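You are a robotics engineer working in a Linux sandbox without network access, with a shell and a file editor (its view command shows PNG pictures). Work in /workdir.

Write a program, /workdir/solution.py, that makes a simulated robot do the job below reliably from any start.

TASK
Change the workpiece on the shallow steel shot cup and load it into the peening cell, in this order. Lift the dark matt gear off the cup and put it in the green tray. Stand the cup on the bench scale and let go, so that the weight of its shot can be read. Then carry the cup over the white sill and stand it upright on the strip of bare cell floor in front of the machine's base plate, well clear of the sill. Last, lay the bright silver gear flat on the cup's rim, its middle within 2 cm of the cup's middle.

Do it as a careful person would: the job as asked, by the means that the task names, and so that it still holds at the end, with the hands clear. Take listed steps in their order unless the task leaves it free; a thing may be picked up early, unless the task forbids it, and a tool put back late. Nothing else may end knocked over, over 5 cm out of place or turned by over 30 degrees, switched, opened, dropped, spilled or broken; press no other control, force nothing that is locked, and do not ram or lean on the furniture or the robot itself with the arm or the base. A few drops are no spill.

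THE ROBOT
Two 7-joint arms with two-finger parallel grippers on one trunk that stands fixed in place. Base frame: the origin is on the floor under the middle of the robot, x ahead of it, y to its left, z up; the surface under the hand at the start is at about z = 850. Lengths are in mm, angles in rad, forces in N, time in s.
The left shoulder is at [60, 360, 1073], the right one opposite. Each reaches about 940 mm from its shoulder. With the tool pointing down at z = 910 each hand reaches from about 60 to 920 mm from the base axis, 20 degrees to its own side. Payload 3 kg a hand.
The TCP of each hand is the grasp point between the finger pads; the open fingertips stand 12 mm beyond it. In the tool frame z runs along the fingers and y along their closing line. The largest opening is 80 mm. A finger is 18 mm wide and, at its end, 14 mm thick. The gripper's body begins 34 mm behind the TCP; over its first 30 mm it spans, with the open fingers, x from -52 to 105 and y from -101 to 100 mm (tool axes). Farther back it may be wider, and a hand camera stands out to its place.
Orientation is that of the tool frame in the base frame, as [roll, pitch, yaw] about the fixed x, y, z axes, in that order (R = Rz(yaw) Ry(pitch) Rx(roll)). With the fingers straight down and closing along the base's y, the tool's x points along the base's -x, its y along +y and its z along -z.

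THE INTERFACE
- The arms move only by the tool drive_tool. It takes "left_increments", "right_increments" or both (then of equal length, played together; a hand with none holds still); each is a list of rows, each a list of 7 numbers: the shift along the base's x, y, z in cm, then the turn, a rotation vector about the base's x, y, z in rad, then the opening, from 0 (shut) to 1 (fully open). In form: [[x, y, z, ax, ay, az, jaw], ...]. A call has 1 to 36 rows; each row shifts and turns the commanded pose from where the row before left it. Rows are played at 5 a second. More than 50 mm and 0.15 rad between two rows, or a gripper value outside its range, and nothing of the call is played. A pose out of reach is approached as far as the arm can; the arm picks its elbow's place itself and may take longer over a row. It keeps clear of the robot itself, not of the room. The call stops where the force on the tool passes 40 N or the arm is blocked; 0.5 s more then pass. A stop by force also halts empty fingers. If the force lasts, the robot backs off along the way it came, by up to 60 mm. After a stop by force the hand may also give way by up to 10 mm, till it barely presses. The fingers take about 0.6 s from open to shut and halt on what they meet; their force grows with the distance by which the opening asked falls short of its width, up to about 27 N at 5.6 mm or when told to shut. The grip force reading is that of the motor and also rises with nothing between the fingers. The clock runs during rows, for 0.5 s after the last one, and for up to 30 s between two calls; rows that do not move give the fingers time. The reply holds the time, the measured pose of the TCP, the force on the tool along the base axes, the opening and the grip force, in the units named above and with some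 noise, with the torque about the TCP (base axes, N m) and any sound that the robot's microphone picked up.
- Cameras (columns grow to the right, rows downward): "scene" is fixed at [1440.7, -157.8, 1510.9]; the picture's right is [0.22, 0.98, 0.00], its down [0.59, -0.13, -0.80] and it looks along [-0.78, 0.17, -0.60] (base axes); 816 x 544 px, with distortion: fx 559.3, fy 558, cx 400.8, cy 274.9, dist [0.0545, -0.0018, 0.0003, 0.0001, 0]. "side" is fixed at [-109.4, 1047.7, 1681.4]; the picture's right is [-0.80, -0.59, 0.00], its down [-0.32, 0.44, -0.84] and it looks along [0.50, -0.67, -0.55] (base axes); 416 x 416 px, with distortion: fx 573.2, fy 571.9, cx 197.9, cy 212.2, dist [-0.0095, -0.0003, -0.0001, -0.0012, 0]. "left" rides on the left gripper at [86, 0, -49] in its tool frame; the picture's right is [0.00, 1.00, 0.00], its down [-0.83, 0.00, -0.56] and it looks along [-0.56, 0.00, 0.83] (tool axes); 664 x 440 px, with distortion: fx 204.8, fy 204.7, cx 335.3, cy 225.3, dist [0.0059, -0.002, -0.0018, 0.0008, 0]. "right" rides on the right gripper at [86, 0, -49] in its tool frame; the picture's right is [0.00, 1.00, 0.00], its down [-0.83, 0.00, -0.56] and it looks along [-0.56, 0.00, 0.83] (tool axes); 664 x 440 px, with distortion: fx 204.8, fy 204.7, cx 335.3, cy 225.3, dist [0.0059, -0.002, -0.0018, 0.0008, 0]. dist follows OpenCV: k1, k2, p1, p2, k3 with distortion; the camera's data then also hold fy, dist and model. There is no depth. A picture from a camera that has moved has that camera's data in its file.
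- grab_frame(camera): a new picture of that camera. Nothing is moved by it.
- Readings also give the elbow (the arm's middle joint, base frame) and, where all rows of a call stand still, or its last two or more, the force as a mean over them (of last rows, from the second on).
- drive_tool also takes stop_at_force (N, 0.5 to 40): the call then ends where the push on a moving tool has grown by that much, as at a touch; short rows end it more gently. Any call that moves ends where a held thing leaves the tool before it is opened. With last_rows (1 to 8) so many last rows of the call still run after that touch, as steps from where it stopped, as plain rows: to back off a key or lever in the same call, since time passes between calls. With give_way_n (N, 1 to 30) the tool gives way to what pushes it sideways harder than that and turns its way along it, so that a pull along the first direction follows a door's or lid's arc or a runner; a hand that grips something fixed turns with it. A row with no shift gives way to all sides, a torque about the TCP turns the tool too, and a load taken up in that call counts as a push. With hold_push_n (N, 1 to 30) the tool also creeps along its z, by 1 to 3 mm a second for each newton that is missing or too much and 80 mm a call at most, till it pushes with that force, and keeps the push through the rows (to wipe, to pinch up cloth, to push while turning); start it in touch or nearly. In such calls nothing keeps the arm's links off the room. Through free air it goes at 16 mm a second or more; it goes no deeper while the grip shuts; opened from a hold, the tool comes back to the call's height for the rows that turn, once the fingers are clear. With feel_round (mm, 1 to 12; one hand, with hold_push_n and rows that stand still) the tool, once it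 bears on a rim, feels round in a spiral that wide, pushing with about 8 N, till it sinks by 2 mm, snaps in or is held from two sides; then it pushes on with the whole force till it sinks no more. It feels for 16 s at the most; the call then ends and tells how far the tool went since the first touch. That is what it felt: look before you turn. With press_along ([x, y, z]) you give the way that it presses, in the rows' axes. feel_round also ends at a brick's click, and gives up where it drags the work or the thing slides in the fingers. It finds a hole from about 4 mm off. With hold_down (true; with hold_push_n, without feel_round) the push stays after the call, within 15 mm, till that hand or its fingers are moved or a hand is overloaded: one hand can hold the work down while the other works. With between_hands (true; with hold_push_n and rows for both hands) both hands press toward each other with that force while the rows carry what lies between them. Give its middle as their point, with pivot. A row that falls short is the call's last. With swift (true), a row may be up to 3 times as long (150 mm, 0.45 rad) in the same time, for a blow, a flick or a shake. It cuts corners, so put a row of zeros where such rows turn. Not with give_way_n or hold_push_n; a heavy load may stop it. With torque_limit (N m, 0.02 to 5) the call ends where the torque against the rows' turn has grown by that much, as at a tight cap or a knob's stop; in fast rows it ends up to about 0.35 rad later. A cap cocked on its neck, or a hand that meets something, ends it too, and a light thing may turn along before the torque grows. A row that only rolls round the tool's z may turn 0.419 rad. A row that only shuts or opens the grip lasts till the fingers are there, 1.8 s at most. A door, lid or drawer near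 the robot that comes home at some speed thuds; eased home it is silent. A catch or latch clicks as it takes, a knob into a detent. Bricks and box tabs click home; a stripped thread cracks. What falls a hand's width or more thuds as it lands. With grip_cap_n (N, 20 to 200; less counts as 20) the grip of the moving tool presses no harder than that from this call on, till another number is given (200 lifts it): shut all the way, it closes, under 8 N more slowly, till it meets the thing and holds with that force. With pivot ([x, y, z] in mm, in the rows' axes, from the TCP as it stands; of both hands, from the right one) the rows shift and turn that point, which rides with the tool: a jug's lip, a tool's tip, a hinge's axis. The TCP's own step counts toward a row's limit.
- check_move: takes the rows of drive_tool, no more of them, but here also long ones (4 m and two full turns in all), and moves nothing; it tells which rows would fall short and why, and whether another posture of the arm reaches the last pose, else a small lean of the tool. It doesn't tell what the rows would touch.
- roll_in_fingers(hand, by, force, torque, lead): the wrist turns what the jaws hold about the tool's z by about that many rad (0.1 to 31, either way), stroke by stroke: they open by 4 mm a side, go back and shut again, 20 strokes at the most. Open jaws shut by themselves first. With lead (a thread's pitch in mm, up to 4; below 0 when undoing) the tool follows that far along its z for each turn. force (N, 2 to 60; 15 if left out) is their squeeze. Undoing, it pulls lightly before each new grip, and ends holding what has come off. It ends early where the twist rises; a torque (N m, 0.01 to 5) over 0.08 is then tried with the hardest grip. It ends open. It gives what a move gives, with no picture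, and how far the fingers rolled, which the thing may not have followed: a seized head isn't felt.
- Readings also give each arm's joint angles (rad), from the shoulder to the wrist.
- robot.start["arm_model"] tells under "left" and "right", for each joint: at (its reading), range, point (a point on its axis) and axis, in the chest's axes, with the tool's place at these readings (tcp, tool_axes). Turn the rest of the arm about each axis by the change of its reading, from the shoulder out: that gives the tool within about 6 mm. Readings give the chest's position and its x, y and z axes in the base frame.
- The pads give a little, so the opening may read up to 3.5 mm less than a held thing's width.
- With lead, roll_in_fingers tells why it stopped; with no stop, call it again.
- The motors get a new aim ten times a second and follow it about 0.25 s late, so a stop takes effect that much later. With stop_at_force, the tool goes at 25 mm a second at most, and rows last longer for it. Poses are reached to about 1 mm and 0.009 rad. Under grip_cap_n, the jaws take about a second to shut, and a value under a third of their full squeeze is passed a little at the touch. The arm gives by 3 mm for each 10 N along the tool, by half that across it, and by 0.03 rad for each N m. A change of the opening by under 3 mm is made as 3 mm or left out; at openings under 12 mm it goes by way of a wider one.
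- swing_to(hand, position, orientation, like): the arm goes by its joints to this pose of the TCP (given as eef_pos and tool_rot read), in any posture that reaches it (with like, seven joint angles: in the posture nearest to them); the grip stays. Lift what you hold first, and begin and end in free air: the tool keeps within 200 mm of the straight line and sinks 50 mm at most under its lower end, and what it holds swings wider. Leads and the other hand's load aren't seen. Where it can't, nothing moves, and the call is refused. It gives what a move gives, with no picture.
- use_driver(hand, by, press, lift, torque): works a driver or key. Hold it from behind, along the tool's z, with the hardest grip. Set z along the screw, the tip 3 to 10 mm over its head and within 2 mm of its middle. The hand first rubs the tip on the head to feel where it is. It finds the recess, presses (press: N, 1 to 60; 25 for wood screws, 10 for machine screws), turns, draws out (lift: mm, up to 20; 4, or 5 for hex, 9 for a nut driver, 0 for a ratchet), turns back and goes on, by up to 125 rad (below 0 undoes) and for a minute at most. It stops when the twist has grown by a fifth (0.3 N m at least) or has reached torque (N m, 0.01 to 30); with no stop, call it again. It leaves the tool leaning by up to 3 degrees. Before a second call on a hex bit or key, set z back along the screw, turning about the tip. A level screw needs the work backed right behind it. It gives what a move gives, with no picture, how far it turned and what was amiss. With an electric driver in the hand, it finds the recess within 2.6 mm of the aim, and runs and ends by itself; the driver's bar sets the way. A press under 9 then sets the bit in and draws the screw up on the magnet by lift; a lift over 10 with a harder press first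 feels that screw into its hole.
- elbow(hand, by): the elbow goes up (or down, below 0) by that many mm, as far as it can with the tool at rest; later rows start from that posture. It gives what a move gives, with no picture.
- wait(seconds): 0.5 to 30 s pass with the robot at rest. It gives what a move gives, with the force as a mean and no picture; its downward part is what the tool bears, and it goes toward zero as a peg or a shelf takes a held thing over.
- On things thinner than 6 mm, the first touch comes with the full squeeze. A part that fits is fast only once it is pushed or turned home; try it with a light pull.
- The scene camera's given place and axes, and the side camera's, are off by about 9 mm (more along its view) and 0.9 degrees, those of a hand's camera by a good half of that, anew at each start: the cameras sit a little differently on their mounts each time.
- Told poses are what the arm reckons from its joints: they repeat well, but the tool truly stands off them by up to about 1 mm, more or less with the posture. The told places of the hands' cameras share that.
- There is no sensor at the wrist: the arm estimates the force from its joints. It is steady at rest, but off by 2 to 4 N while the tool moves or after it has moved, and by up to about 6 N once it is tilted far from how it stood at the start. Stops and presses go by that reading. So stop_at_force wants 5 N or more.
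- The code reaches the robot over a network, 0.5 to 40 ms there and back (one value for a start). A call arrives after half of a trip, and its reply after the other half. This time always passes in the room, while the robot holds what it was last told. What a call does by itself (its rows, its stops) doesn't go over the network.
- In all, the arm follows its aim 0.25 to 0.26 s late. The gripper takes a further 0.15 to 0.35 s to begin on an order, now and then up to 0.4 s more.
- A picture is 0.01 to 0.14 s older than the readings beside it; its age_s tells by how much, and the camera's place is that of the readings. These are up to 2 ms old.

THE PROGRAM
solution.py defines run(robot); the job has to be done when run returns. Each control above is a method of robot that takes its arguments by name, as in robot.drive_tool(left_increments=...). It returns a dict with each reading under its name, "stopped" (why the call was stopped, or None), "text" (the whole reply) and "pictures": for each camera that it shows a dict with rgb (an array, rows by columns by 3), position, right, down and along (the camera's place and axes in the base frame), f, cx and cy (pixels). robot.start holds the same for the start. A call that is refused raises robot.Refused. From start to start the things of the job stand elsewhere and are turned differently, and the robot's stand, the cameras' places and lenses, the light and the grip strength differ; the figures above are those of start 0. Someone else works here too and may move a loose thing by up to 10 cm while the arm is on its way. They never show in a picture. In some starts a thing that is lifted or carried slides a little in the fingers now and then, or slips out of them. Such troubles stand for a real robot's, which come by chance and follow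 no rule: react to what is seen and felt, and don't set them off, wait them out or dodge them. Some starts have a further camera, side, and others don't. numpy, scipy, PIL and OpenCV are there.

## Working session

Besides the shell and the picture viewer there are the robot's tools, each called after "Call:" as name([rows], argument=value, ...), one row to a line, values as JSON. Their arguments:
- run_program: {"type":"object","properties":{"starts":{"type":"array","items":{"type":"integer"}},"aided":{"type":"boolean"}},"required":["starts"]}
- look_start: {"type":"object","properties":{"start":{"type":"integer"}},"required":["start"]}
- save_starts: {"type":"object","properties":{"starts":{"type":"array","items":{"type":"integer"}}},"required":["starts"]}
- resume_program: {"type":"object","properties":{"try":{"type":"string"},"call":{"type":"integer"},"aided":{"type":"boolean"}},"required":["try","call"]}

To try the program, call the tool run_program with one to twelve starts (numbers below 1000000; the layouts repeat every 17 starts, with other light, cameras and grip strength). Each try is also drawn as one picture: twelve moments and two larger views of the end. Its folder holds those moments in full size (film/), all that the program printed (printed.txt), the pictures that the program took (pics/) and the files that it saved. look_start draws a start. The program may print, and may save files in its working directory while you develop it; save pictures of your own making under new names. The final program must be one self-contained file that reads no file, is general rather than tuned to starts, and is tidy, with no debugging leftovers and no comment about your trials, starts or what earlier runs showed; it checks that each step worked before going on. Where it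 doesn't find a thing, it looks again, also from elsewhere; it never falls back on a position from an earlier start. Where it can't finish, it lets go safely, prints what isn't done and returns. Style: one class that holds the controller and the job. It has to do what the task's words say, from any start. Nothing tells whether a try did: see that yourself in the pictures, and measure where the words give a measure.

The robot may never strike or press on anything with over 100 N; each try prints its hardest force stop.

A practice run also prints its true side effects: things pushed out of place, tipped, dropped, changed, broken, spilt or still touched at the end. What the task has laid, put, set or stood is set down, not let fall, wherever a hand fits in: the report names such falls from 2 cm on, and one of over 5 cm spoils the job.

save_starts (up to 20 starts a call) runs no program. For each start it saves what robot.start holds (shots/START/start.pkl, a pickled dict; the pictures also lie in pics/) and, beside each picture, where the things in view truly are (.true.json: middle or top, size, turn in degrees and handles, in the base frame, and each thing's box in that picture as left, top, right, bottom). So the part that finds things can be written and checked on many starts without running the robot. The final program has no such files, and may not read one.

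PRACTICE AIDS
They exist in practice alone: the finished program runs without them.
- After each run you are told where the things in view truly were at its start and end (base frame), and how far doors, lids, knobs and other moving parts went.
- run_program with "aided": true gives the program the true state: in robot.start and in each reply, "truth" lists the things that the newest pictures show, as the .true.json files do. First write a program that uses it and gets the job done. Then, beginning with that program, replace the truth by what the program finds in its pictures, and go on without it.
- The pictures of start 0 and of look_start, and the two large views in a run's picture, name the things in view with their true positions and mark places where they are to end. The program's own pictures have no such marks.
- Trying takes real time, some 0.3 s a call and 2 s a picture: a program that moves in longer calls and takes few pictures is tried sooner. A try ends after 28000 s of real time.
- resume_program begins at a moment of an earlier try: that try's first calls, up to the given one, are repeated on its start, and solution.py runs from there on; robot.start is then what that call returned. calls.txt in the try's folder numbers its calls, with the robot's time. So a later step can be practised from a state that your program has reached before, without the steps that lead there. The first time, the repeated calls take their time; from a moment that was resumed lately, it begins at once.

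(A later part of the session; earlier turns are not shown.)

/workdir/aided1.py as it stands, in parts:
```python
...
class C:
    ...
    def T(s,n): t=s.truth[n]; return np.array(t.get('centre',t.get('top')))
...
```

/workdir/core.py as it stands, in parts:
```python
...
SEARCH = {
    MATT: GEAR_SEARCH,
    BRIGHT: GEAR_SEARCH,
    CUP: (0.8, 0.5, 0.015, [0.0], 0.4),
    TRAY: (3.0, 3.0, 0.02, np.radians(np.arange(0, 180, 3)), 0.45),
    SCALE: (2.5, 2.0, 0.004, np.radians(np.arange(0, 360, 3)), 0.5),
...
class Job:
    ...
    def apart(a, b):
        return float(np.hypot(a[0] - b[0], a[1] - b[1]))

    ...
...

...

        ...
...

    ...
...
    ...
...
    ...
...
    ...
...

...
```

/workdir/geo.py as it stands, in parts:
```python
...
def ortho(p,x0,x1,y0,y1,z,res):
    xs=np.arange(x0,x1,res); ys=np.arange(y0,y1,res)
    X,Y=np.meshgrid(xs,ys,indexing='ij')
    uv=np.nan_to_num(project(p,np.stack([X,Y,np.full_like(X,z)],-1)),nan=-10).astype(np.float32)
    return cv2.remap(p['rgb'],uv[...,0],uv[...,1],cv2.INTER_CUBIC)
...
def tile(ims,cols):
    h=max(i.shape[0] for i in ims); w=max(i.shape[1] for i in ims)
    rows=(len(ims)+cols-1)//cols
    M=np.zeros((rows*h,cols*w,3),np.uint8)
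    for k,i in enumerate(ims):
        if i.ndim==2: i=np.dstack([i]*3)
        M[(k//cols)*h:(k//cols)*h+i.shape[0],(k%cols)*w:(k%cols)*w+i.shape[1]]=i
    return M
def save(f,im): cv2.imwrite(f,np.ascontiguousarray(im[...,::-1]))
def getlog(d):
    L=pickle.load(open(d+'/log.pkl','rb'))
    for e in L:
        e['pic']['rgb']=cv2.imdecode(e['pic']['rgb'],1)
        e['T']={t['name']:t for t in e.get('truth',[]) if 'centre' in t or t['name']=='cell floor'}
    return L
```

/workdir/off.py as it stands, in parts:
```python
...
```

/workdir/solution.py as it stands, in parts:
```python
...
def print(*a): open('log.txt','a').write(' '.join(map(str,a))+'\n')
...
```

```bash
    # ------------------------------------------------------------- planning

    def fixtures(self):
        """The cell's posts, the air regulator beside the left one and the machine.

        An obstacle is (x, y, turn, half length, half width, rounding, top).
        """
        right, left = self.plate
        return np.array([
            (self.sill + 455, right - 580, 0, 500, 500, 0, np.inf),
            (self.sill + 455, left + 700, 0, 500, 500, 0, np.inf),
            (self.sill + 310, left + 610, 0, 500, 500, 0, self.bench + 165),
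            (self.sill + STRIP_WIDTH + 500, 0, 0, 500, 2000, 0, self.bench + 150)])

    def obstacles(self, place, foot):
        """What stands higher than foot around a place, apart from the thing at that place."""
        rim = self.outlines[TRAY][0][::5] * np.exp(1j * self.turn[TRAY]) + self.flat(self.place[TRAY])
        edges = np.r_[rim, self.clutter[abs(self.clutter - self.flat(place)) > RADIUS + 7]]
        edges = edges[abs(edges - self.flat(place)) < 160]
        found = [(edge.real, edge.imag, 0, 0, 0, 0, self.bench + HEIGHT[TRAY]) for edge in edges]
        found.append((self.sill - SILL_WIDTH / 2, 0, 0, SILL_WIDTH / 2 + 5, 2000, 0, self.bench + SILL_HEIGHT))
        found.append((*self.place[SCALE][:2], self.turn[SCALE], 70, 95, 19, self.place[SCALE][2]))
        for name in (MATT, BRIGHT, CUP):
            if name in self.place and name != self.held and self.apart(self.place[name], place) > 8:
                found.append((*self.place[name][:2], 0, 0, 0, RADIUS, self.place[name][2]))
        found = np.array(found)
        return np.r_[found[found[:, 6] > foot + 2], self.fixtures()]

    def room(self, pose, obstacles):
        """The least gap between the hand at this pose and the obstacles."""
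        hull = (HAND_HULL @ self.axes(pose).T + pose[:3]).T[:, :, None]
        x, y, turn, length, width, rounding, top = obstacles.T
        local = (self.flat(hull) - x - 1j * y) * np.exp(-1j * turn)
        beside = np.hypot(np.maximum(abs(local.real) - length, 0), np.maximum(abs(local.imag) - width, 0))
        return np.maximum(beside - rounding, hull[2] - top).min()

    def stance(self, hand, place, tilt, wish, foot=None):
        """Cost and yaw of the best way to view a place and, given its foot, to put the fingers round it."""
        obstacles = self.fixtures() if foot is None else self.obstacles(place, foot)
        options = []
        for yaw in self.azimuth(hand, place) - SIDE[hand] * SWIVELS:
            poses = [self.view_pose(place, yaw, tilt)]
            if foot is not None:
                poses.append(np.array([place[0], place[1], foot + self.tip_depth(tilt) + 1.5, yaw, tilt]))
            stretches = [self.stretch(hand, pose) for pose in poses]
            short = max(max(stretches) - STRETCHED, FOLDED - min(stretches))
            cost = 3 * abs(yaw - wish) + 0.15 * max(short + 40, 0)
            if short > 0:
                cost += 1000 + short
            else:
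                cost += 200 / (2 + np.clip(min(self.room(pose, obstacles) for pose in poses), 0, 25))
            options.append((cost, yaw))
        return min(options)

    def plan(self, name, seat):
        """Cost, hand, tilt and yaw for taking a thing so that it can be put level on the seat."""
        place = self.place[name]
        best = (np.inf, None, 0.0, 0.0)
        for hand, tilt in itertools.product(SIDE, TILTS):
            cost = 60 * tilt + 25 * (hand != self.hand)
            if cost < best[0]:
                taking, yaw = self.stance(hand, place, tilt, self.aim[hand][3], place[2] - HEIGHT[name])
                putting, _ = self.stance(hand, seat + [0, 0, HEIGHT[name]], tilt, yaw, seat[2])
                best = min(best, (cost + taking + putting, hand, tilt, yaw))
        return best

    # ------------------------------------------------------------- pictures

    @staticmethod
    def camera_axes(picture):
        return np.array([picture["right"], picture["down"], picture["along"]], float).T

    def corrected(self, picture, error):
        """The picture with its camera shifted and turned, in its own axes, by the mount's error."""
        axes = self.camera_axes(picture)
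        right, down, along = (axes @ Rotation.from_rotvec(error[3:]).as_matrix()).T
        return dict(picture, position=picture["position"] + axes @ error[:3], right=right, down=down, along=along)

    def photograph(self, hand):
        picture = self.robot.grab_frame(camera=hand)["pictures"][hand]
        picture = dict(picture, position=np.array(picture["position"], float), loaded=bool(self.held))
        return self.corrected(picture, self.mount_error.get(hand, np.zeros(6)))

    def plan_view(self, picture, middle, half_x, half_y, pitch):
        """The picture laid onto the level plane through middle: colours, what is seen, and the grid."""
        along_x, along_y = (np.arange(-half, half, pitch) for half in (half_x, half_y))
        grid = self.flat(middle) + along_x[:, None] + 1j * along_y
        points = np.dstack([grid.real, grid.imag, np.full(grid.shape, float(middle[2]))])
        x, y, depth = np.moveaxis((points - picture["position"]) @ self.camera_axes(picture), 2, 0)
        x, y = (np.clip(side / np.maximum(depth, 1), -3, 3) for side in (x, y))
        k1, k2, p1, p2, k3 = picture.get("dist", np.zeros(5))
        r2 = np.minimum(x * x + y * y, 5)
        gain = 1 + r2 * (k1 + r2 * (k2 + r2 * k3))
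        u = picture["cx"] + picture["f"] * (x * gain + 2 * p1 * x * y + p2 * (r2 + 2 * x * x))
        v = picture["cy"] + picture.get("fy", picture["f"]) * (y * gain + p1 * (r2 + 2 * y * y) + 2 * p2 * x * y)
        rows, columns = picture["rgb"].shape[:2]
        fingers = (y > (0.22 if picture["loaded"] else 0.33)) & (abs(x) < 0.25 + y)
        seen = (depth > 1) & (u > 2) & (u < columns - 3) & (v > 2) & (v < rows - 3) & ~fingers
        colours = cv2.remap(picture["rgb"], u.astype(np.float32), v.astype(np.float32),
                            cv2.INTER_CUBIC, borderMode=cv2.BORDER_REPLICATE)
        return np.log(colours.astype(np.float32) + 15), seen, grid

    @staticmethod
    def greenness(colours):
        return np.clip((colours[..., 1] - (colours[..., 0] + colours[..., 2]) / 2 - 0.09) / 0.12, 0, 1)

    @staticmethod
    def edges(layers, pitch, blur, faint):
        """Edge directions as doubled angles, of length 1 where the edge is well above faint."""
        smooth = cv2.GaussianBlur(layers, (0, 0), blur / pitch)
        slope = np.atleast_3d(cv2.Sobel(smooth, cv2.CV_32F, 0, 1) + 1j * cv2.Sobel(smooth, cv2.CV_32F, 1, 0))
        slope /= 8 * pitch
        return (slope * slope).mean(2) / ((abs(slope) ** 2).mean(2) + faint ** 2)

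    @staticmethod
    def make_outlines():
        """For each thing, points on its edges seen from above, their normals and their weights."""
        def circle(radius):
            return radius * np.exp(2j * np.pi * np.arange(90) / 90)

        def box(length, width, radius):
            arc = radius * np.exp(0.5j * np.pi * np.linspace(0, 1, 7))
            return np.concatenate([x * (length / 2 - radius) + 1j * y * (width / 2 - radius) + arc * 1j ** k
                                   for k, (x, y) in enumerate([(1, 1), (-1, 1), (-1, -1), (1, -1)])])

        def outline(step, *loops):
            parts = []
            for corners, weight in loops:
                corners = np.r_[corners, corners[0]]
                way = np.r_[0, np.cumsum(abs(np.diff(corners)))]
                points = np.interp(np.linspace(0, way[-1], int(way[-1] / step)), way, corners)
                links = np.diff(points)
                parts.append((points[1:] - links / 2, 1j * links / abs(links), np.full(len(links), weight / len(links))))
            return [np.concatenate(column) for column in zip(*parts)]

        flank = np.array([r * np.exp(1j * half / r) for r, half in ((20.5, 0.65), (18.3, 1.5), (16.5, 1.85))])
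        teeth = np.outer(np.exp(2j * np.pi * np.arange(18) / 18), np.r_[flank[::-1].conj(), flank]).ravel()
        gear = outline(0.3, (teeth, 0.75), (circle(5), 0.25))
        return {
            MATT: gear,
            BRIGHT: gear,
            CUP: outline(0.4, (circle(19.5), 0.45), (circle(15.9), 0.55)),
            TRAY: outline(1, (box(*SIZE[TRAY], 8), 1)),
            SCALE: outline(1, (box(*SIZE[SCALE], 19), 0.6), (box(61, 24, 1) - 86j, 0.25), (circle(9) + 55 - 85j, 0.15)),
        }

    def match(self, picture, name, middle, reach, pitch, turns, sizes):
        """The best fits of a thing's outline within reach of middle, as (score, top, turn).

        A fit that is larger than the outline is of a thing above the plane through middle.
        """
        points, normals, weights = self.outlines[name]
        span = reach + abs(points).max() * max(sizes) + 3 * pitch
        colours, seen, grid = self.plan_view(picture, middle, span, span, pitch)
        edges = self.edges(self.greenness(colours) if name == TRAY else colours, pitch, *SEARCH[name][1:3])
        if name == SCALE:
            edges = ndimage.gaussian_filter(edges, 0.7)
        shape = [fft.next_fast_len(n) for n in seen.shape]
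        spectra = fft.fft2(np.array([edges * seen, seen], np.complex64), shape)
        best, choice = np.zeros(seen.shape), np.zeros(seen.shape, int)
        variants = list(itertools.product(sizes, turns))
        for index, (size, turn) in enumerate(variants):
            cells = np.round(points * size * np.exp(1j * turn) / pitch)
            cells = cells.real.astype(int), cells.imag.astype(int)
            kernels = np.zeros([2] + shape, np.complex64)
            np.add.at(kernels[0], cells, weights * (normals * np.exp(1j * turn)) ** 2)
            np.add.at(kernels[1], cells, weights)
            agreement, shown = fft.ifft2(spectra * fft.fft2(kernels).conj()).real[:, :len(seen), :len(seen)]
            score = agreement / np.maximum(shown, 0.6 if name in SIZE else 0.9)
            choice[score > best] = index
            best = np.maximum(best, score)
        best[abs(grid - self.flat(middle)) > reach] = 0
        fits = []
        while len(fits) < 4 and best.max() > 0:
            cell = np.unravel_index(best.argmax(), best.shape)
            size, turn = variants[choice[cell]]
            ray = [grid[cell].real, grid[cell].imag, middle[2]] - picture["position"]
            fits.append((best[cell], picture["position"] + ray / size, turn))
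            best[abs(grid - grid[cell]) < 1.5 * RADIUS] = 0
        return fits

    def sightings(self, picture, name, around, reach, lift=SILL_HEIGHT):
        """Where a thing may be within reach of a point, lying up to lift above the bench; the best first."""
        pitch, _, _, turns, least = SEARCH[name]
        middle = np.array([around[0], around[1], self.bench + HEIGHT[name]])
        depth = picture["position"][2] - middle[2]
        sizes = [1.0] if name in SIZE else np.exp(np.arange(-0.04, np.log(depth / (depth - lift)) + 0.03, 0.04))
        twin = self.place.get({MATT: BRIGHT, BRIGHT: MATT}.get(name))
        return [fit for fit in self.match(picture, name, middle, reach, pitch, turns, sizes)
                if fit[0] > least and (twin is None or self.apart(fit[1], twin) > RADIUS)]

    def refine(self, picture, name, top):
        """Score and top of a gear or the cup, fitted to a fraction of a pixel; its height is from its size."""
        pitch = 0.4
        turns = [0.0] if name == CUP else np.radians(np.arange(0, 20, 2.5))
        fits = self.match(picture, name, top, 4, pitch, turns, (0.96, 1, 1.04))
        if not fits:
            return 0.0, top
        _, top, turn = fits[0]
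        colours, _, grid = self.plan_view(picture, top, 30, 30, pitch)
        edges = self.edges(colours, pitch, 0.4, 0.07)
        points, normals, weights = self.outlines[name]

        def agreement(change, edges):
            spin = np.exp(1j * (turn + change[3] / RADIUS))
            cells = (self.flat(top) + self.flat(change) + points * spin * (1 + change[2] / RADIUS) - grid[0, 0]) / pitch
            return (ndimage.map_coordinates(edges, [cells.real, cells.imag], order=1) / (normals * spin) ** 2).real @ weights

        change = optimize.minimize(
            lambda change: -agreement(change, edges), np.zeros(4), method="Nelder-Mead",
            options={"initial_simplex": 0.6 * np.eye(5, 4, -1), "xatol": 0.02}).x
        ray = top + [change[0], change[1], 0] - picture["position"]
        score = agreement(change, self.edges(colours, pitch, *SEARCH[name][1:3]))
        return score, picture["position"] + ray / (1 + change[2] / RADIUS)

    def recognise(self, picture, name, guess):
        """Top and turn of a thing in a close picture, or None."""
        fits = self.sightings(picture, name, guess, 130)
        if name not in SIZE:
            fits = [(*self.refine(picture, name, top), turn) for _, top, turn in fits]
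            fits = [fit for fit in fits if fit[0] > CLOSE_SCORE[name]]
        if not fits:
            return None
        return max(fits, key=lambda fit: fit[0] - self.apart(fit[1], guess) / 400)[1:]

    def note_clutter(self, picture, around):
        """Remember the edges of the coloured things, trays and the like, around a place."""
        colours, seen, grid = self.plan_view(picture, [around[0], around[1], self.bench + 18], 160, 160, 2.0)
        tint = colours - colours.mean(2, keepdims=True)
        tint -= np.clip(np.median(tint[seen], axis=0), -0.08, 0.08)
        coloured = ndimage.binary_opening(np.ptp(tint, axis=2) > 0.3, iterations=2)
        self.clutter = grid[coloured & ~ndimage.binary_erosion(coloured) & seen][::2]

    def fit_sill(self, picture):
        """Score and x of the sill's far edge: a straight step from white down to grey, across the view."""
        pitch = 2.0
        x, y, _ = picture["position"]
        colours, seen, grid = self.plan_view(picture, [x + 240, y, self.bench + SILL_HEIGHT], 280, 600, pitch)
        white = cv2.blur(colours[..., :2].mean(2) + colours[..., 1] - colours[..., 2], (5, 3))

        def ahead(layer, cells):
            return np.roll(layer, -cells, 0)

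        step = np.minimum(ahead(white, -3), ahead(white, -9)) - np.maximum(ahead(white, 3), ahead(white, 8))
        votes = np.clip(step / 0.12, -0.5, 1) + 0.3 * np.clip(ahead(white, -1) - ahead(white, 1), -0.3, 0.3)
        votes *= ahead(seen, -12) & ahead(seen, 10) & (ahead(np.ptp(colours, axis=2), -3) < 0.3)
        votes[:12] = votes[-12:] = 0
        rows, columns = votes.shape
        sums = np.max([
            cv2.warpAffine(votes, np.float32([[1, 0, 0], [slant, 1, -slant * columns / 2]]), (columns, rows),
                           flags=cv2.INTER_LINEAR | cv2.WARP_INVERSE_MAP).sum(1)
            for slant in np.arange(-0.05, 0.051, 0.005)], axis=0)
        return sums.max() * pitch, grid[sums.argmax(), 0].real

    def fit_plate(self, picture, sill):
        """Score and the two ends (y) of the base plate's dark front face, beyond the bare strip."""
        pitch = 2.0
        middle = [sill + STRIP_WIDTH + 10, picture["position"][1], self.bench]
        colours, seen, grid = self.plan_view(picture, middle, 140, 800, pitch)
        grey = cv2.blur(colours.mean(2), (7, 5))
        near, nearer, beyond = (np.roll(grey, cells, 0) for cells in (14, 24, -12))
        dark = np.minimum(np.minimum(near, nearer), beyond + 0.05) - grey - abs(near - nearer)
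        votes = np.clip(dark / 0.05, 0, 1) * (seen & np.roll(seen, -12, 0)) - 0.5
        sums = np.cumsum(cv2.dilate(votes, np.ones((5, 1)))[25:-20], axis=1)
        runs = sums - np.minimum.accumulate(sums, axis=1)
        row, last = np.unravel_index(runs.argmax(), runs.shape)
        return runs[row, last] * pitch, (grid[0, sums[row, :last + 1].argmin()].imag, grid[0, last].imag)

    # -------------------------------------------------------------- finding

    def look_from(self, poses):
        self.move({hand: np.array(pose, float) for hand, pose in zip(SIDE, poses)})
        return [self.photograph(hand) for hand in SIDE]

    def view(self, place, wish, tilt, rise=0.0, foot=None):
        """Take a picture of a place, with the hand as near to the wished yaw and tilt as it can be."""
        options = []
        for lean in [self.aim[self.hand][4]] if self.held else sorted({tilt, *TILTS}, key=lambda t: abs(t - tilt)):
            cost, yaw = self.stance(self.hand, place, lean, wish, foot)
            options.append((cost, yaw, lean))
            if cost < 1000:
                break
        _, yaw, lean = min(options)
        if not self.held:
            self.opening[self.hand] = READY
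        self.travel(self.view_pose(place, yaw, lean, rise))
        return self.photograph(self.hand)

    def note(self, name, picture, top, turn):
        """Record a sighting, at the height of whatever the thing stands on if that is known."""
        self.turn[name] = turn
        if name not in SIZE:
            ground = self.ground(top)
            feet = np.array([ground] if name == CUP else [ground, ground + HEIGHT[CUP]])
            misses = feet + HEIGHT[name] - top[2]
            miss = misses[abs(misses).argmin()]
            if abs(miss) < (8 if name == CUP else 4.5):
                ray = top - picture["position"]
                top = top + ray * miss / ray[2]
        self.place[name] = top

    def examine(self, name, guess, wish, tilt, foot):
        """Look at a guess closely and follow what is seen. Return picture and top, or None."""
        for _ in range(3):
            picture = self.view(guess, wish, tilt, foot=foot)
            found = self.recognise(picture, name, guess)
            if found is None:
                return None
            if self.apart(found[0], guess) < 22:
                self.note(name, picture, *found)
                self.note_clutter(picture, guess)
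                return picture, found[0]
            guess = found[0]
        return None

    def find(self, name, wish=None, tilt=None, foot=None, hints=()):
        """Measure where a thing is now, looking round from higher up if it has gone from its place."""
        wish = self.aim[self.hand][3] if wish is None else wish
        tilt = self.aim[self.hand][4] if tilt is None else tilt
        last = self.place[name]
        guesses = [last, *hints]
        for dx, dy, swivel in ((0, 0, 0), (0, 0, 1.5), (0, 200, 0), (0, -200, 0), (-150, 0, 0), (150, 0, 0), (0, 0, 0)):
            for guess in guesses:
                found = self.examine(name, guess, wish, tilt, foot)
                if found:
                    return found
            x = np.clip(last[0] + dx, 330, self.sill + 120)
            y = last[1] + dy if x < self.sill - 330 else np.clip(last[1] + dy, self.plate[0] + 80, self.plate[1] - 50)
            picture = self.view(np.array([x, y, last[2]]), wish - SIDE[self.hand] * swivel, tilt, rise=110)
            fits = self.sightings(picture, name, (x, y), 320)
            guesses = [top for _, top, _ in sorted(fits, key=lambda fit: self.apart(fit[1], last) / 800 - fit[0])[:2]]
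        raise LookupError(f"the {name} is nowhere to be seen")

    def calibrate(self, name, hints=()):
        """Work out how the working hand's camera sits from three views of a gear or the cup. Return its top."""
        known = self.place[name]
        for _ in range(3):
            swivel = np.clip(SIDE[self.hand] * (self.azimuth(self.hand, known) - self.aim[self.hand][3]), 0.2, 2.2)
            if self.apart(self.place[name], SHOULDER[self.hand]) > 640:
                swivel = 2.2
            rays = []
            for offset, tilt in ((-1.0, 0.4), (0.0, 0.0), (1.0, 0.4)):
                wish = self.azimuth(self.hand, self.place[name]) - SIDE[self.hand] * (swivel + offset)
                picture, top = self.find(name, wish, tilt, hints=hints)
                rays.append((picture, self.camera_axes(picture).T @ (top - picture["position"])))
            doubt = 1.0 if self.mount_error and self.apart(top, known) < 20 else 50.0

            def misfit(unknowns):
                error, point = unknowns[:6], unknowns[6:]
                terms = [error[:3] / 4, error[3:] / 0.007, [(point[2] - known[2]) / doubt]]
                for told, ray in rays:
                    camera = self.corrected(told, error)
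                    ray = self.camera_axes(camera) @ ray
                    miss = camera["position"] + ray - point
                    terms.append((miss - (0.9 if name == CUP else 0.75) * (miss @ ray) * ray / (ray @ ray)) / 0.5)
                return np.concatenate(terms)

            fit = optimize.least_squares(misfit, np.r_[np.zeros(6), top], x_scale="jac")
            if fit.cost < 15:
                self.mount_error[self.hand] = fit.x[:6]
                self.place[name] = fit.x[6:]
                return self.corrected(picture, fit.x[:6]), fit.x[6:]
        raise RuntimeError(f"the views of the {name} do not agree")

    def survey_cell(self):
        """Find the sill and the base plate."""
        pictures = []
        for poses in CELL_LOOKS:
            pictures += self.look_from(poses)
            sill_score, sill = max(self.fit_sill(picture) for picture in pictures)
            plate_score, plate = max(self.fit_plate(picture, sill) for picture in pictures)
            if sill_score > 300 and plate_score > 180 and 520 < plate[1] - plate[0] < 720:
                self.sill, self.plate = sill, plate
                return
        raise LookupError("the sill and the base plate are nowhere to be seen")

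    def survey_bench(self):
        """Find the tray and the scale. Return the places that look like gears, the likeliest first."""
        fits = {MATT: [], TRAY: [], SCALE: []}
        for count, poses in enumerate(BENCH_LOOKS, 1):
            for picture in self.look_from(poses):
                for name, found in fits.items():
                    found += self.sightings(picture, name, picture["position"] + [40, 0, 0], 340, HEIGHT[CUP])
                    found.sort(key=lambda fit: -fit[0])
            gears = []
            for _, top, _ in fits[MATT]:
                if all(self.apart(top, other) > 35 for other in gears):
                    gears.append(top)
            if count > 1 and len(gears) > 1 and fits[TRAY] and fits[SCALE]:
                for name in SIZE:
                    _, self.place[name], self.turn[name] = fits[name][0]
                return gears
        missing = [name for name in SIZE if not fits[name]] or ["second gear"]
        raise LookupError(f"the {missing[0]} is nowhere to be seen")

    def brightness(self, picture, top):
        colours, _, grid = self.plan_view(picture, top, 16, 16, 1.0)
        return colours[abs(abs(grid - self.flat(top)) - 11) < 4].mean()

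    def tell_gears_apart(self, gears):
        """Measure both gears. The matt one lies higher, on the cup; if neither does, it is the darker."""
        self.employ(min(SIDE, key=lambda hand: self.apart(SHOULDER[hand], self.place[TRAY])))
        self.place[MATT] = gears[0]
        first = self.calibrate(MATT, gears[1:])
        others = [top for top in gears if self.apart(top, first[1]) > 35]
        self.place[BRIGHT] = others[0]
        second = self.find(BRIGHT, tilt=0.0, hints=others[1:])
        step = first[1][2] - second[1][2]
        stacked = abs(step) > HEIGHT[CUP] / 2
        self.bench = first[1][2] - HEIGHT[MATT] - (HEIGHT[CUP] if stacked and step > 0 else 0)
        if step < 0 if stacked else self.brightness(*first) > self.brightness(*second):
            first, second = second, first
        for name in SIZE:
            self.place[name][2] = self.bench + HEIGHT[name]
        self.note(MATT, *first, 0.0)
        self.note(BRIGHT, *second, 0.0)
        self.place[CUP] = np.r_[self.place[MATT][:2], self.bench + HEIGHT[CUP]]

    # ------------------------------------------------------------- handling

    def fetch(self, name, target):
        """Pick a thing up with the hand and the tilt that also serve at the target."""
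        for looks in range(4):
            cost, hand, tilt, yaw = self.plan(name, self.seat(target))
            if looks and hand == self.hand and np.abs(self.aim[hand][3:] - [yaw, tilt]).max() < 0.5:
                break
            self.employ(hand)
            if hand not in self.mount_error:
                self.calibrate(name)
            self.find(name, yaw, tilt, self.place[name][2] - HEIGHT[name])
        if cost >= 1000 or hand != self.hand:
            raise RuntimeError(f"no hand reaches both the {name} and the {target}")
        x, y, top = self.place[name]
        foot, tips = top - HEIGHT[name], self.tip_depth(tilt)
        raised = foot > self.ground((x, y)) + 6
        if raised and name == MATT:
            self.place[CUP] = np.array([x, y, foot])
        depth = foot + tips + (2.5 if raised else 1.4)
        self.travel([x, y, top + tips + 30, yaw, tilt])
        self.move({hand: np.array([x, y, top + tips + 12, yaw, tilt])}, 90.0)
        if self.move({hand: np.array([x, y, depth, yaw, tilt])}, 20.0, touch=8):
            if self.aim[hand][2] > depth + 5:
                raise RuntimeError(f"a finger met something beside the {name}")
            self.move_to_height(self.aim[hand][2] + 1)
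        width = self.set_fingers(0.0)
        if not 33 < width < 44:
            self.set_fingers(max(READY, min(width + 12, 80)))
            raise RuntimeError(f"the fingers did not get hold of the {name}")
        self.held, self.hang = name, self.aim[hand][2] - foot
        self.move_to_height(max(self.travel_height(x), self.aim[hand][2] + 14), 60.0)

    def set_down(self, seat):
        """Lower the held thing onto the seat until it is felt to stand, and let go."""
        _, yaw = self.stance(self.hand, seat + [0, 0, HEIGHT[self.held]], *self.aim[self.hand][[4, 3]], seat[2])
        pose = np.array([seat[0], seat[1], seat[2] + self.hang, yaw, self.aim[self.hand][4]])
        self.travel(pose)
        if self.apart(self.aim[self.hand], pose) > 15:
            raise RuntimeError(f"the {self.held} cannot be brought to its place")
        self.move({self.hand: pose + [0, 0, 9, 0, 0]}, 25.0, touch=8)
        for _ in range(2):
            touched = self.move({self.hand: pose - [0, 0, 6, 0, 0]}, 8.0, touch=7)
            gap = self.aim[self.hand][2] - pose[2]
            if gap < 2.5:
                break
        if not touched or gap > 13:
            raise RuntimeError(f"the {self.held} did not come to rest where it should")
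        self.let_go()

    def let_go(self):
        self.set_fingers(READY)
        pose = self.aim[self.hand]
        self.place[self.held] = np.array([pose[0], pose[1], pose[2] - self.hang + HEIGHT[self.held]])
        self.held = None
        self.move_to_height(pose[2] + 45)

    def transfer(self, name, target):
        """Put a thing on the target and see that it rests there; start afresh after any mishap."""
        for _ in range(6):
            try:
                if not self.held:
                    self.fetch(name, target)
                if target != FLOOR:
                    self.find(target, foot=self.seat(target)[2])
                seat = self.seat(target)
                self.set_down(seat)
                self.find(name)
                place = self.place[name]
                if self.apart(place, seat) < TOLERANCE[target] and abs(place[2] - HEIGHT[name] - seat[2]) < 2:
                    return
                print(f"The {name} does not rest properly on the {target}; taking it again.")
            except (RuntimeError, self.robot.Refused) as trouble:
                print(f"Trying again: {trouble}.")
                self.back_off()
        raise RuntimeError(f"the {name} could not be put on the {target}")

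    def back_off(self):
        """Rise clear of the bench after a mishap."""
        pose = self.aim[self.hand]
        try:
            self.move_to_height(max(pose[2], self.travel_height(pose[0])))
        except RuntimeError as trouble:
            print(f"While backing off: {trouble}.")

    # -------------------------------------------------------------- the job

    def unload(self):
        self.survey_cell()
        self.tell_gears_apart(self.survey_bench())
        self.transfer(MATT, TRAY)

    def weigh(self):
        self.transfer(CUP, SCALE)
        self.reading = self.robot.wait(seconds=3)

    def load(self):
        """Stand the cup on the part of the strip that is best reached with both it and the bright gear."""
        spots = [np.array([self.sill + depth, np.clip(shoulder[1], self.plate[0] + 110, self.plate[1] - 110), self.bench])
                 for shoulder in SHOULDER.values() for depth in (120, 105)]
        self.place[FLOOR] = min(spots, key=lambda spot: (
            self.plan(CUP, spot)[0] + self.plan(BRIGHT, spot + [0, 0, HEIGHT[CUP]])[0] - spot[0]))
        self.transfer(CUP, FLOOR)

    def cover(self):
        self.transfer(BRIGHT, CUP)
        if not 65 < self.place[CUP][0] - self.sill < STRIP_WIDTH - 45:
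            raise RuntimeError("the cup no longer stands in the middle of the bare strip")

    def withdraw(self):
        """Set down whatever is still held and take the working hand clear."""
        try:
            if self.held:
                origin = self.place[self.held] - [0, 0, HEIGHT[self.held]]
                self.set_down(origin)
        except self.troubles as trouble:
            print(f"Could not put back what was held: {trouble}.")
        try:
            if self.held:
                self.move_to_height(self.bench + self.hang - 6, 10.0, touch=7)
                self.let_go()
            if self.hand:
                self.park(self.hand)
        except self.troubles as trouble:
            print(f"Could not take the hand clear: {trouble}.")

    def run(self):
        steps = [
            (self.unload, "put the matt gear in the green tray"),
            (self.weigh, "weigh the cup"),
            (self.load, "stand the cup on the cell floor"),
            (self.cover, "lay the bright gear on the cup"),
        ]
        try:
            while steps:
                steps[0][0]()
                steps.pop(0)
            print("The job is done.")
        except self.troubles as trouble:
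            print(f"Stopped: {trouble}. Not done: {'; '.join(words for _, words in steps)}.")
        self.withdraw()


def run(robot):
    Job(robot).run()
E
cat > off.py <<'E'
# offline harness for the perception in core.py
import importlib, core, time, sys
from geo import *
np.set_printoptions(precision=2,suppress=True,linewidth=200)
class Fake:
    class Refused(Exception): pass
    start=load(0)
def job(): return core.Job(Fake())
def P(p,loaded=False): return dict(p,position=np.array(p['position'],float),loaded=loaded)
NAME={'matt gear':core.MATT,'bright gear':core.BRIGHT,'shot cup':core.CUP,'bench scale':core.SCALE,'finished parts tray':core.TRAY}
E
cat > o1.py <<'E'
from off import *
j=job()
for k in core.SEARCH: core.SEARCH[k]=core.SEARCH[k][:4]+(0.15,)
for d in sorted(glob.glob('runs/004*')):
    L=getlog(d); T={}
    for e in L[:6]: T.update(e['T'])
    c=T['cell floor']['top']; ps=[P(e['pic']) for e in L if e['tag']=='cell']
    ss,s=max(j.fit_sill(p) for p in ps); pl=[j.fit_plate(p,s) for p in ps]
    o='%s sill %d %.0f plate %s'%(d[-7:],ss,s-c[0]+138,[(int(a),(np.array(b)-c[1]).round().tolist()) for a,b in pl])
    t0=time.time()
    for n,tn in ((core.MATT,('matt gear','bright gear')),(core.TRAY,('finished parts tray',)),(core.SCALE,('bench scale',))):
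        F=[]
        for e in L:
            if e['tag']=='survey': p=P(e['pic']); F+=j.sightings(p,n,p['position']+[40,0,0],340,14)
        F.sort(key=lambda f:-f[0]); o+='\n    '+n
        for t in tn:
            g=[f for f in F if j.apart(f[1],T[t]['centre'])<30]
            o+=' %.2f(%.0f)'%(g[0][0],j.apart(g[0][1],T[t]['centre'])) if g else ' NONE'
        g=[f for f in F if all(j.apart(f[1],T[t]['centre'])>=30 for t in tn)]
        o+=' false %.2f %s'%(g[0][0],g[0][1].round()) if g else ''
    print(o.replace('\n   ',' |'),round(time.time()-t0,1))
E
python3 o1.py
```

```text
start35 sill 787 -2 plate [(263, [-366.0, 228.0]), (286, [-352.0, 242.0])] | matt gear 0.60(4) 0.63(7) false 0.24 [ 245. -180.  860.] | green tray 0.92(2) false 0.62 [ 332. -196.  872.] | scale 0.76(5) false 0.56 [586. 104. 868.] 5.4
start37 sill 867 0 plate [(254, [-386.0, 232.0]), (304, [-354.0, 262.0])] | matt gear 0.59(8) 0.68(5) false 0.25 [608. 611. 872.] | green tray 0.93(8) false 0.68 [ 547. -477.  872.] | scale 0.76(5) false 0.46 [630. -60. 868.] 5.2
start38 sill 787 4 plate [(263, [-338.0, 236.0]), (275, [-355.0, 251.0])] | matt gear 0.59(11) 0.71(7) false 0.24 [ 273. -120.  848.] | green tray 0.92(6) false 0.70 [ 505. -477.  872.] | scale 0.74(4) false 0.56 [ 592. -144.  868.] 6.0
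start39 sill 842 1 plate [(281, [-370.0, 238.0]), (295, [-373.0, 261.0])] | matt gear 0.64(3) 0.61(3) false 0.24 [343. 103. 848.] | green tray 0.92(1) false 0.62 [ 444. -197.  872.] | scale 0.75(3) false 0.54 [ 599. -647.  868.] 5.2
start40 sill 780 7 plate [(311, [-365.0, 271.0]), (273, [-359.0, 217.0])] | matt gear 0.66(13) 0.71(6) false 0.25 [267. 308. 848.] | green tray 0.93(4) false 0.71 [530.  52. 872.] | scale 0.77(4) false 0.50 [524.  88. 868.] 4.7
start43 sill 925 -4 plate [(271, [-407.0, 231.0]), (305, [-366.0, 250.0])] | matt gear 0.65(4) 0.66(4) false 0.23 [390.  38. 848.] | green tray 0.94(3) false 0.55 [ 377. -372.  872.] | scale 0.81(4) false 0.47 [576. 100. 868.] 5.4
start44 sill 786 -6 plate [(282, [-372.0, 228.0]), (280, [-374.0, 276.0])] | matt gear 0.55(5) 0.65(4) false 0.22 [577. 574. 872.] | green tray 0.95(5) false 0.56 [ 410. -377.  872.] | scale 0.85(6) false 0.52 [597.  81. 868.] 5.0
start45 sill 783 -3 plate [(281, [-368.0, 230.0]), (299, [-363.0, 239.0])] | matt gear 0.61(8) 0.64(9) false 0.22 [354.  58. 860.] | green tray 0.90(4) false 0.64 [ 550. -535.  872.] | scale 0.72(2) false 0.50 [ 586. -106.  868.] 4.7
start47 sill 868 -2 plate [(283, [-351.0, 227.0]), (276, [-347.0, 249.0])] | matt gear 0.63(4) 0.58(8) false 0.23 [290. 226. 848.] | green tray 0.95(5) false 0.56 [ 467. -213.  872.] | scale 0.72(5) false 0.53 [585.  54. 868.] 4.8
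start49 sill 1115 -5 plate [(309, [-383.0, 241.0]), (295, [-364.0, 262.0])] | matt gear 0.66(8) 0.65(2) false 0.24 [296. 203. 848.] | green tray 0.66(5) false 0.46 [ 559. -108.  872.] | scale 0.64(8) false 0.45 [ 597. -207.  868.] 4.7
```

```bash
cd /workdir && cat > o2.py <<'E'
from off import *
from scipy.optimize import least_squares
j=job()
for k in core.SEARCH: core.SEARCH[k]=core.SEARCH[k][:4]+(0.15,)
cals={}
for d in sorted(glob.glob('runs/003*')):
    L=getlog(d); T={}
    for e in L[:6]: T.update(e['T'])
    # true calibration from the gear views, with known places
    for h in ('left','right'):
        O=[]
        for e in L:
            w=e['tag'].split(' ',1); n='matt gear' if w[0]=='calib' else w[1] if w[0] in('pre','put') else None
            if n in('matt gear','bright gear') and e['hand']==h and n in e['T']:
                t=e['T'][n]; c=np.array([*t['centre'][:2],t['foot_top_z'][1]]); p=P(e['pic'])
                r=j.recognise(p,core.MATT,c); O.append((p,j.camera_axes(p).T@(r[0]-p['position']),c))
        if not O: continue
        def f(x):
            r=[x[:3]/4,x[3:]/.007]
            for p,v,c in O:
                q=j.corrected(p,x); ray=j.camera_axes(q)@v; m=q['position']+ray-c; r.append((m-.6*(m@ray)*ray/(ray@ray))/.7)
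            return np.concatenate(r)
        cals[d,h]=least_squares(f,np.zeros(6),x_scale='jac').x
    print(d)
    for e in L:
        w=e['tag'].split(' ',1)
        n={'over cup':'shot cup','over tray':'finished parts tray','over scale':'bench scale','calib':'matt gear'}.get(e['tag'],w[1] if w[0] in('pre','put') else None)
        if n is None: continue
        T.update(e['T']); t=T[n]; c=np.array([*t['centre'][:2],t['foot_top_z'][1]])
        p=j.corrected(P(e['pic'],w[0]=='over'),cals.get((d,e['hand']),np.zeros(6))); t0=time.time()
        F=j.sightings(p,NAME[n],c,130); o=''
        for s,top,turn in F:
            if NAME[n] in core.SIZE: o+=' | %.2f %s'%(s,(top-c)[:2].round())
            else:
                s2,top2=j.refine(p,NAME[n],top); o+=' | %.2f %.2f %s'%(s,s2,(top2-c).round(1 if j.apart(top2,c)<9 else 0))
        print('  ',e['hand'][0],e['tag'].ljust(15),o,'%.1fs'%(time.time()-t0))
pickle.dump(cals,open('v/cals.pkl','wb'))
E
python3 o2.py; python3 - <<'E'
from geo import *
L=getlog('runs/004_start49')
save('v/a.png',tile([e['pic']['rgb'] for e in L[2:6]],2))
E
```

```text
runs/003_start0
   r calib            | 0.70 0.82 [ 11. -68. -11.] | 0.53 0.70 [-0.4  0.  -1.7] 0.2s
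   r calib            | 0.70 0.83 [ 12. -69. -12.] | 0.65 0.79 [-0.2  0.3  0. ] | 0.16 0.16 [35.  8. 21.] | 0.15 0.16 [ 49. -81.  -2.] 0.3s
   r calib            | 0.71 0.84 [ 13. -68. -15.] | 0.61 0.83 [-0.1  1.2  0.2] 0.2s
   r pre matt gear    | 0.68 0.85 [ 12. -68. -13.] | 0.60 0.83 [-0.3  0.6  0. ] | 0.16 0.17 [75. 55. -9.] | 0.16 0.17 [56. 16. -8.] 0.3s
   r over tray        | 0.92 [-1. -1.] | 0.51 [-4. 32.] | 0.50 [  2. -34.] | 0.43 [  8. -67.] 0.1s
   r put matt gear    | 0.79 0.87 [-0.5  0.4  1.1] | 0.18 0.20 [32. 12.  6.] | 0.15 0.13 [ -5. 100.  22.] | 0.15 0.16 [ 50.  52. -19.] 0.3s
   r pre shot cup     | 0.87 0.89 [-0.8  0.  -0.5] | 0.50 0.77 [91. 82. -3.] | 0.47 0.36 [  2. -61.  31.] | 0.40 0.55 [ 48. -44.  45.] 0.1s
   r over scale       | 0.60 [-1.  1.] | 0.33 [-34.  -4.] | 0.31 [31.  4.] | 0.30 [64.  9.] 0.2s
   r put shot cup     | 0.84 0.88 [-1.8  0.1  0.3] | 0.47 0.58 [ 50. -20.  35.] | 0.38 0.38 [-64. -48. -29.] | 0.31 0.25 [-67.  83. -11.] 0.1s
   r pre shot cup     | 0.79 0.81 [-1.7  0.6  1.3] | 0.41 0.36 [-92. -35.  10.] | 0.33 0.34 [-76.  66.   9.] | 0.29 0.50 [-82. -26. -71.] 0.1s
   r put shot cup     | 0.86 0.88 [0.9 2.2 0.9] | 0.48 0.49 [ -5. -32.  18.] | 0.35 0.38 [ 17. -33. -16.] | 0.19 0.19 [-36.  -8.  -7.] 0.2s
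   r pre bright gear  | 0.71 0.79 [-1.1  0.4  0.8] | 0.19 0.16 [  57. -122.   -3.] | 0.19 0.17 [ 24. -22.   4.] 0.3s
   r over cup         | 0.86 0.87 [0.7 2.4 2.8] | 0.35 0.46 [-40. -33.  23.] | 0.27 0.48 [59. 14. 36.] | 0.27 0.25 [ -7. -33.  15.] 0.2s
   r put bright gear  | 0.61 0.68 [-0.   1.5  0.3] 0.2s
runs/003_start15
   r calib            | 0.57 0.72 [ 0.1  0.8 -1.1] | 0.19 0.19 [21. 20. 29.] | 0.16 0.14 [29. 78. 37.] | 0.16 0.18 [ -37. -129.  -28.] 0.2s
   r calib            | 0.55 0.72 [ 0.2  0.  -0.3] | 0.17 0.17 [50. 15. -0.] | 0.16 0.18 [46. 61.  8.] | 0.15 0.17 [-57.  -6. -27.] 0.2s
   r calib            | 0.66 0.81 [ 0.6 -0.1  0.1] | 0.19 0.18 [ 71.  67. -16.] | 0.18 0.20 [ 65.  22. -23.] | 0.16 0.15 [112.  67. -35.] 0.3s
   r pre matt gear    | 0.53 0.69 [-0.   0.5  0.2] | 0.18 0.20 [ 67. 115. -22.] | 0.17 0.15 [-70. -27. -25.] | 0.17 0.19 [28. 21.  6.] 0.3s
   r over tray        | 0.92 [ 2. -1.] | 0.51 [35. -4.] | 0.50 [-31.   5.] | 0.47 [ -22. -112.] 0.1s
   r put matt gear    | 0.61 0.87 [ 0.7 -0.1  1.5] | 0.19 0.20 [63. 25. 29.] | 0.17 0.19 [-57.  49.  17.] | 0.17 0.19 [-91.  42.  25.] 0.3s
   l pre shot cup     | 0.96 0.97 [87. 77.  5.] | 0.85 0.85 [-3.4  3.  13.1] | 0.38 0.38 [80. 33.  5.] | 0.31 0.32 [ 96.   3. -13.] 0.1s
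   l over scale       | 0.36 [-1. -6.] | 0.29 [ 84. -41.] | 0.28 [29. 19.] | 0.25 [-29. -26.] 0.1s
   l put shot cup     | 0.75 0.78 [0.4 3.4 2.6] | 0.46 0.49 [  6. 134.  24.] | 0.40 0.46 [ 196. -125.  -55.] | 0.23 0.22 [-47.  25. -10.] 0.1s
   l pre shot cup     | 0.89 0.90 [0.3 1.2 3. ] | 0.34 0.33 [-51.  39.   8.] | 0.27 0.35 [-64.   2.  33.] | 0.25 0.39 [-60. -26.  49.] 0.1s
   l put shot cup     | 0.89 0.89 [2.1 0.7 0.9] | 0.42 0.33 [110. -18.  26.] | 0.33 0.35 [  6. -31. -15.] | 0.30 0.29 [ -1. -59.  20.] 0.2s
   l pre bright gear  | 0.65 0.81 [ 1.9  0.5 -0.4] | 0.20 0.21 [-36.  65.  30.] | 0.17 0.18 [-73.  54. -10.] | 0.17 0.15 [-74.   1. -11.] 0.3s
   l over cup         | 0.88 0.90 [1.5 0.3 1.3] | 0.47 0.51 [ 55. -15.  42.] | 0.41 0.41 [-25. -33.  -7.] | 0.32 0.47 [-31. -54.  39.] 0.1s
   l put bright gear  | 0.69 0.79 [ 1.7  0.6 -0.2] | 0.20 0.24 [116.  -2.  -7.] | 0.15 0.14 [99. 35. 22.] 0.2s
runs/003_start16
   r calib            | 0.60 0.72 [ 0.5 -0.4 -1.2] | 0.17 0.18 [37. 25. -4.] | 0.17 0.17 [35. 92. 21.] 0.2s
   r calib            | 0.68 0.78 [-0.3 -0.1  0.2] | 0.17 0.19 [46. 64.  7.] | 0.16 0.20 [58. 16. -7.] 0.2s
   r calib            | 0.74 0.84 [-0.2 -0.4  0.3] | 0.17 0.17 [ 63.  21. -22.] | 0.16 0.19 [53. 30. 32.] 0.2s
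   r pre matt gear    | 0.60 0.70 [-0.  -0.1  0.1] | 0.19 0.19 [19. 19. 21.] | 0.18 0.19 [59. 76. -8.] 0.3s
   r over tray        | 0.92 [-1.  2.] | 0.52 [ 23. -19.] | 0.52 [-25.  23.] | 0.44 [ 47. -40.] 0.1s
   r put matt gear    | 0.72 0.87 [-0.1 -0.3  1.3] | 0.17 0.19 [21. 15. 36.] | 0.16 0.17 [-19.  59.   9.] | 0.16 0.15 [37.  0. 38.] 0.3s
   l pre shot cup     | 0.89 0.89 [86. 76.  3.] | 0.87 0.89 [-3.4  0.1  6. ] | 0.46 0.50 [52. -6. 16.] | 0.41 0.32 [83. 32. 12.] 0.1s
   l over scale       | 0.59 [-1.  1.] | 0.37 [   1. -126.] | 0.34 [39. 19.] | 0.32 [66. 69.] 0.2s
   l put shot cup     | 0.83 0.85 [ 0.8 -0.4 -3.4] | 0.43 0.40 [-24.  93.   8.] | 0.41 0.51 [ 49. -32.  29.] | 0.31 0.31 [ 42.  88. -26.] 0.1s
   l pre shot cup     | 0.52 0.78 [-6.3  2.3 13.6] | 0.49 0.52 [-67. -32.   6.] | 0.40 0.41 [-23.  97.   3.] | 0.33 0.33 [-111.  -61.  -27.] 0.1s
   l put shot cup     | 0.55 0.78 [ 3.7 -0.8 -0.6] | 0.37 0.52 [  8. -56.  42.] | 0.36 0.44 [127. -40.   1.] | 0.34 0.32 [ 94. -38.  -2.] 0.2s
   l pre bright gear  | 0.47 0.81 [-0.1 -0.8  1.4] | 0.19 0.18 [-90. -27.  13.] | 0.17 0.16 [-76.  18.  -8.] 0.3s
   l over cup         | 0.90 0.92 [ 0.4 -1.3  3. ] | 0.49 0.55 [ 60. -19.  35.] | 0.32 0.33 [-24. -53.  23.] | 0.28 0.26 [59. 12. 36.] 0.2s
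   l put bright gear  | 0.47 0.73 [ 0.2 -0.8  0.3] | 0.17 0.21 [88.  3. 35.] 0.2s
```

View /workdir/v/a.png

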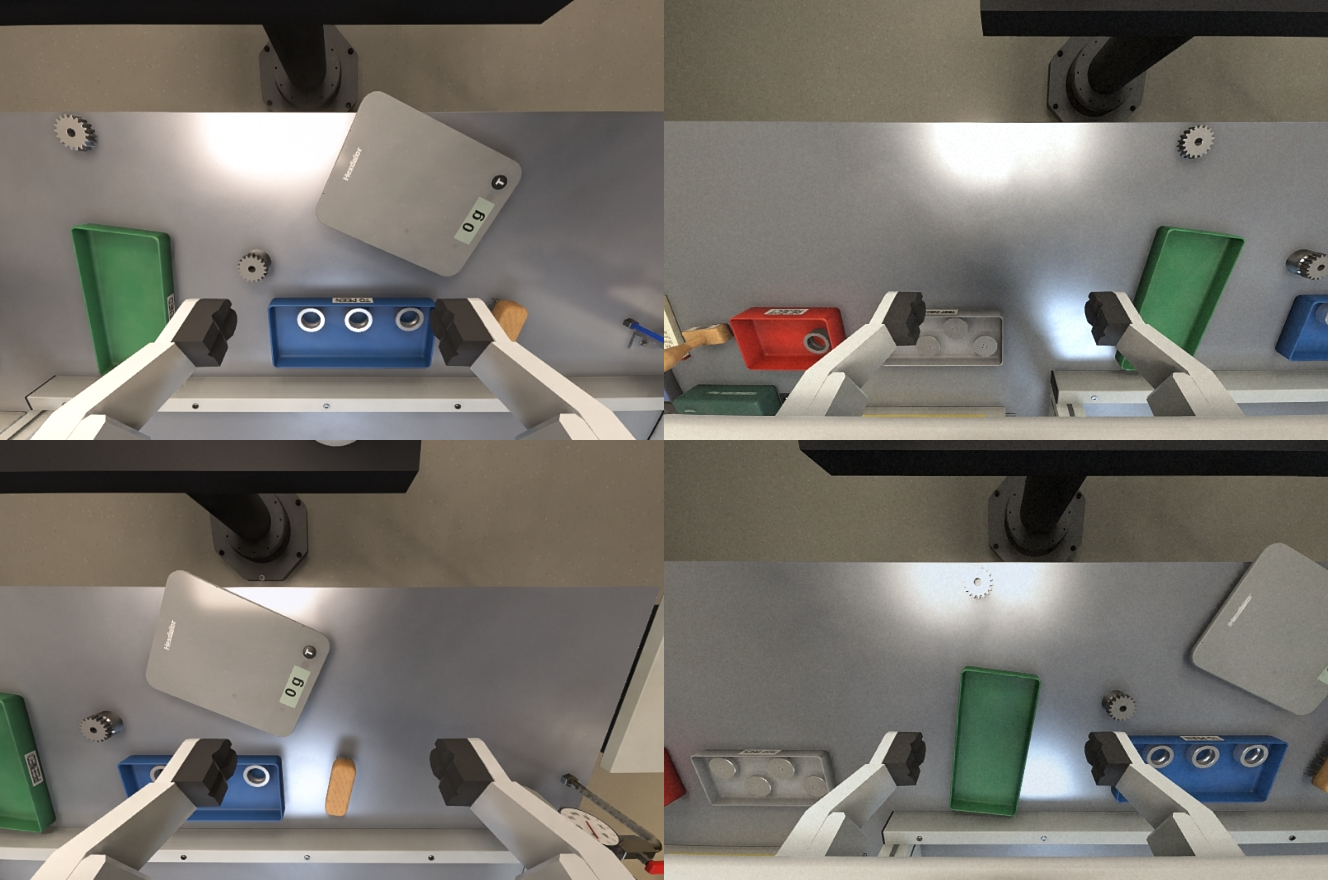

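```bash
cd /workdir && cat > o3.py <<'E'
from off import *
j=job(); cals=pickle.load(open('v/cals.pkl','rb'))
ims=[]
def patch(p,top,label):
    im=ortho(p,top[0]-34,top[0]+34,top[1]-34,top[1]+34,top[2],.4).copy()
    im=(255*(im/255.)**.7).astype(np.uint8)
    for r in (19.5,15.9):
        for a in np.arange(0,6.28,.3): cv2.circle(im,(int(85+r/.4*np.cos(a)),int(85+r/.4*np.sin(a))),0,(255,0,0),-1)
    cv2.putText(im,label,(2,12),0,.42,(255,255,0),1); return im[:170,:170]
for d in sorted(glob.glob('runs/003*')):
    L=getlog(d); T={}
    for e in L:
        T.update(e['T'])
        if e['tag'] in('pre shot cup','put shot cup','over cup','pre matt gear','held matt gear'):
            t=T['shot cup']; c=np.array([*t['centre'][:2],t['foot_top_z'][1]])
            p=j.corrected(P(e['pic'],e['tag']=='over cup'),cals.get((d,e['hand']),np.zeros(6)))
            for s,top,_ in j.sightings(p,core.CUP,c,170):
                s2,top=j.refine(p,core.CUP,top)
                if s2>.56: ims.append(patch(p,top,'%s %.2f z%+.0f d%.0f'%(d[-2:],s2,top[2]-c[2],j.apart(top,c))))
print(len(ims)); save('v/a.png',tile(ims,8))
E
python3 o3.py
```

```text
28
```

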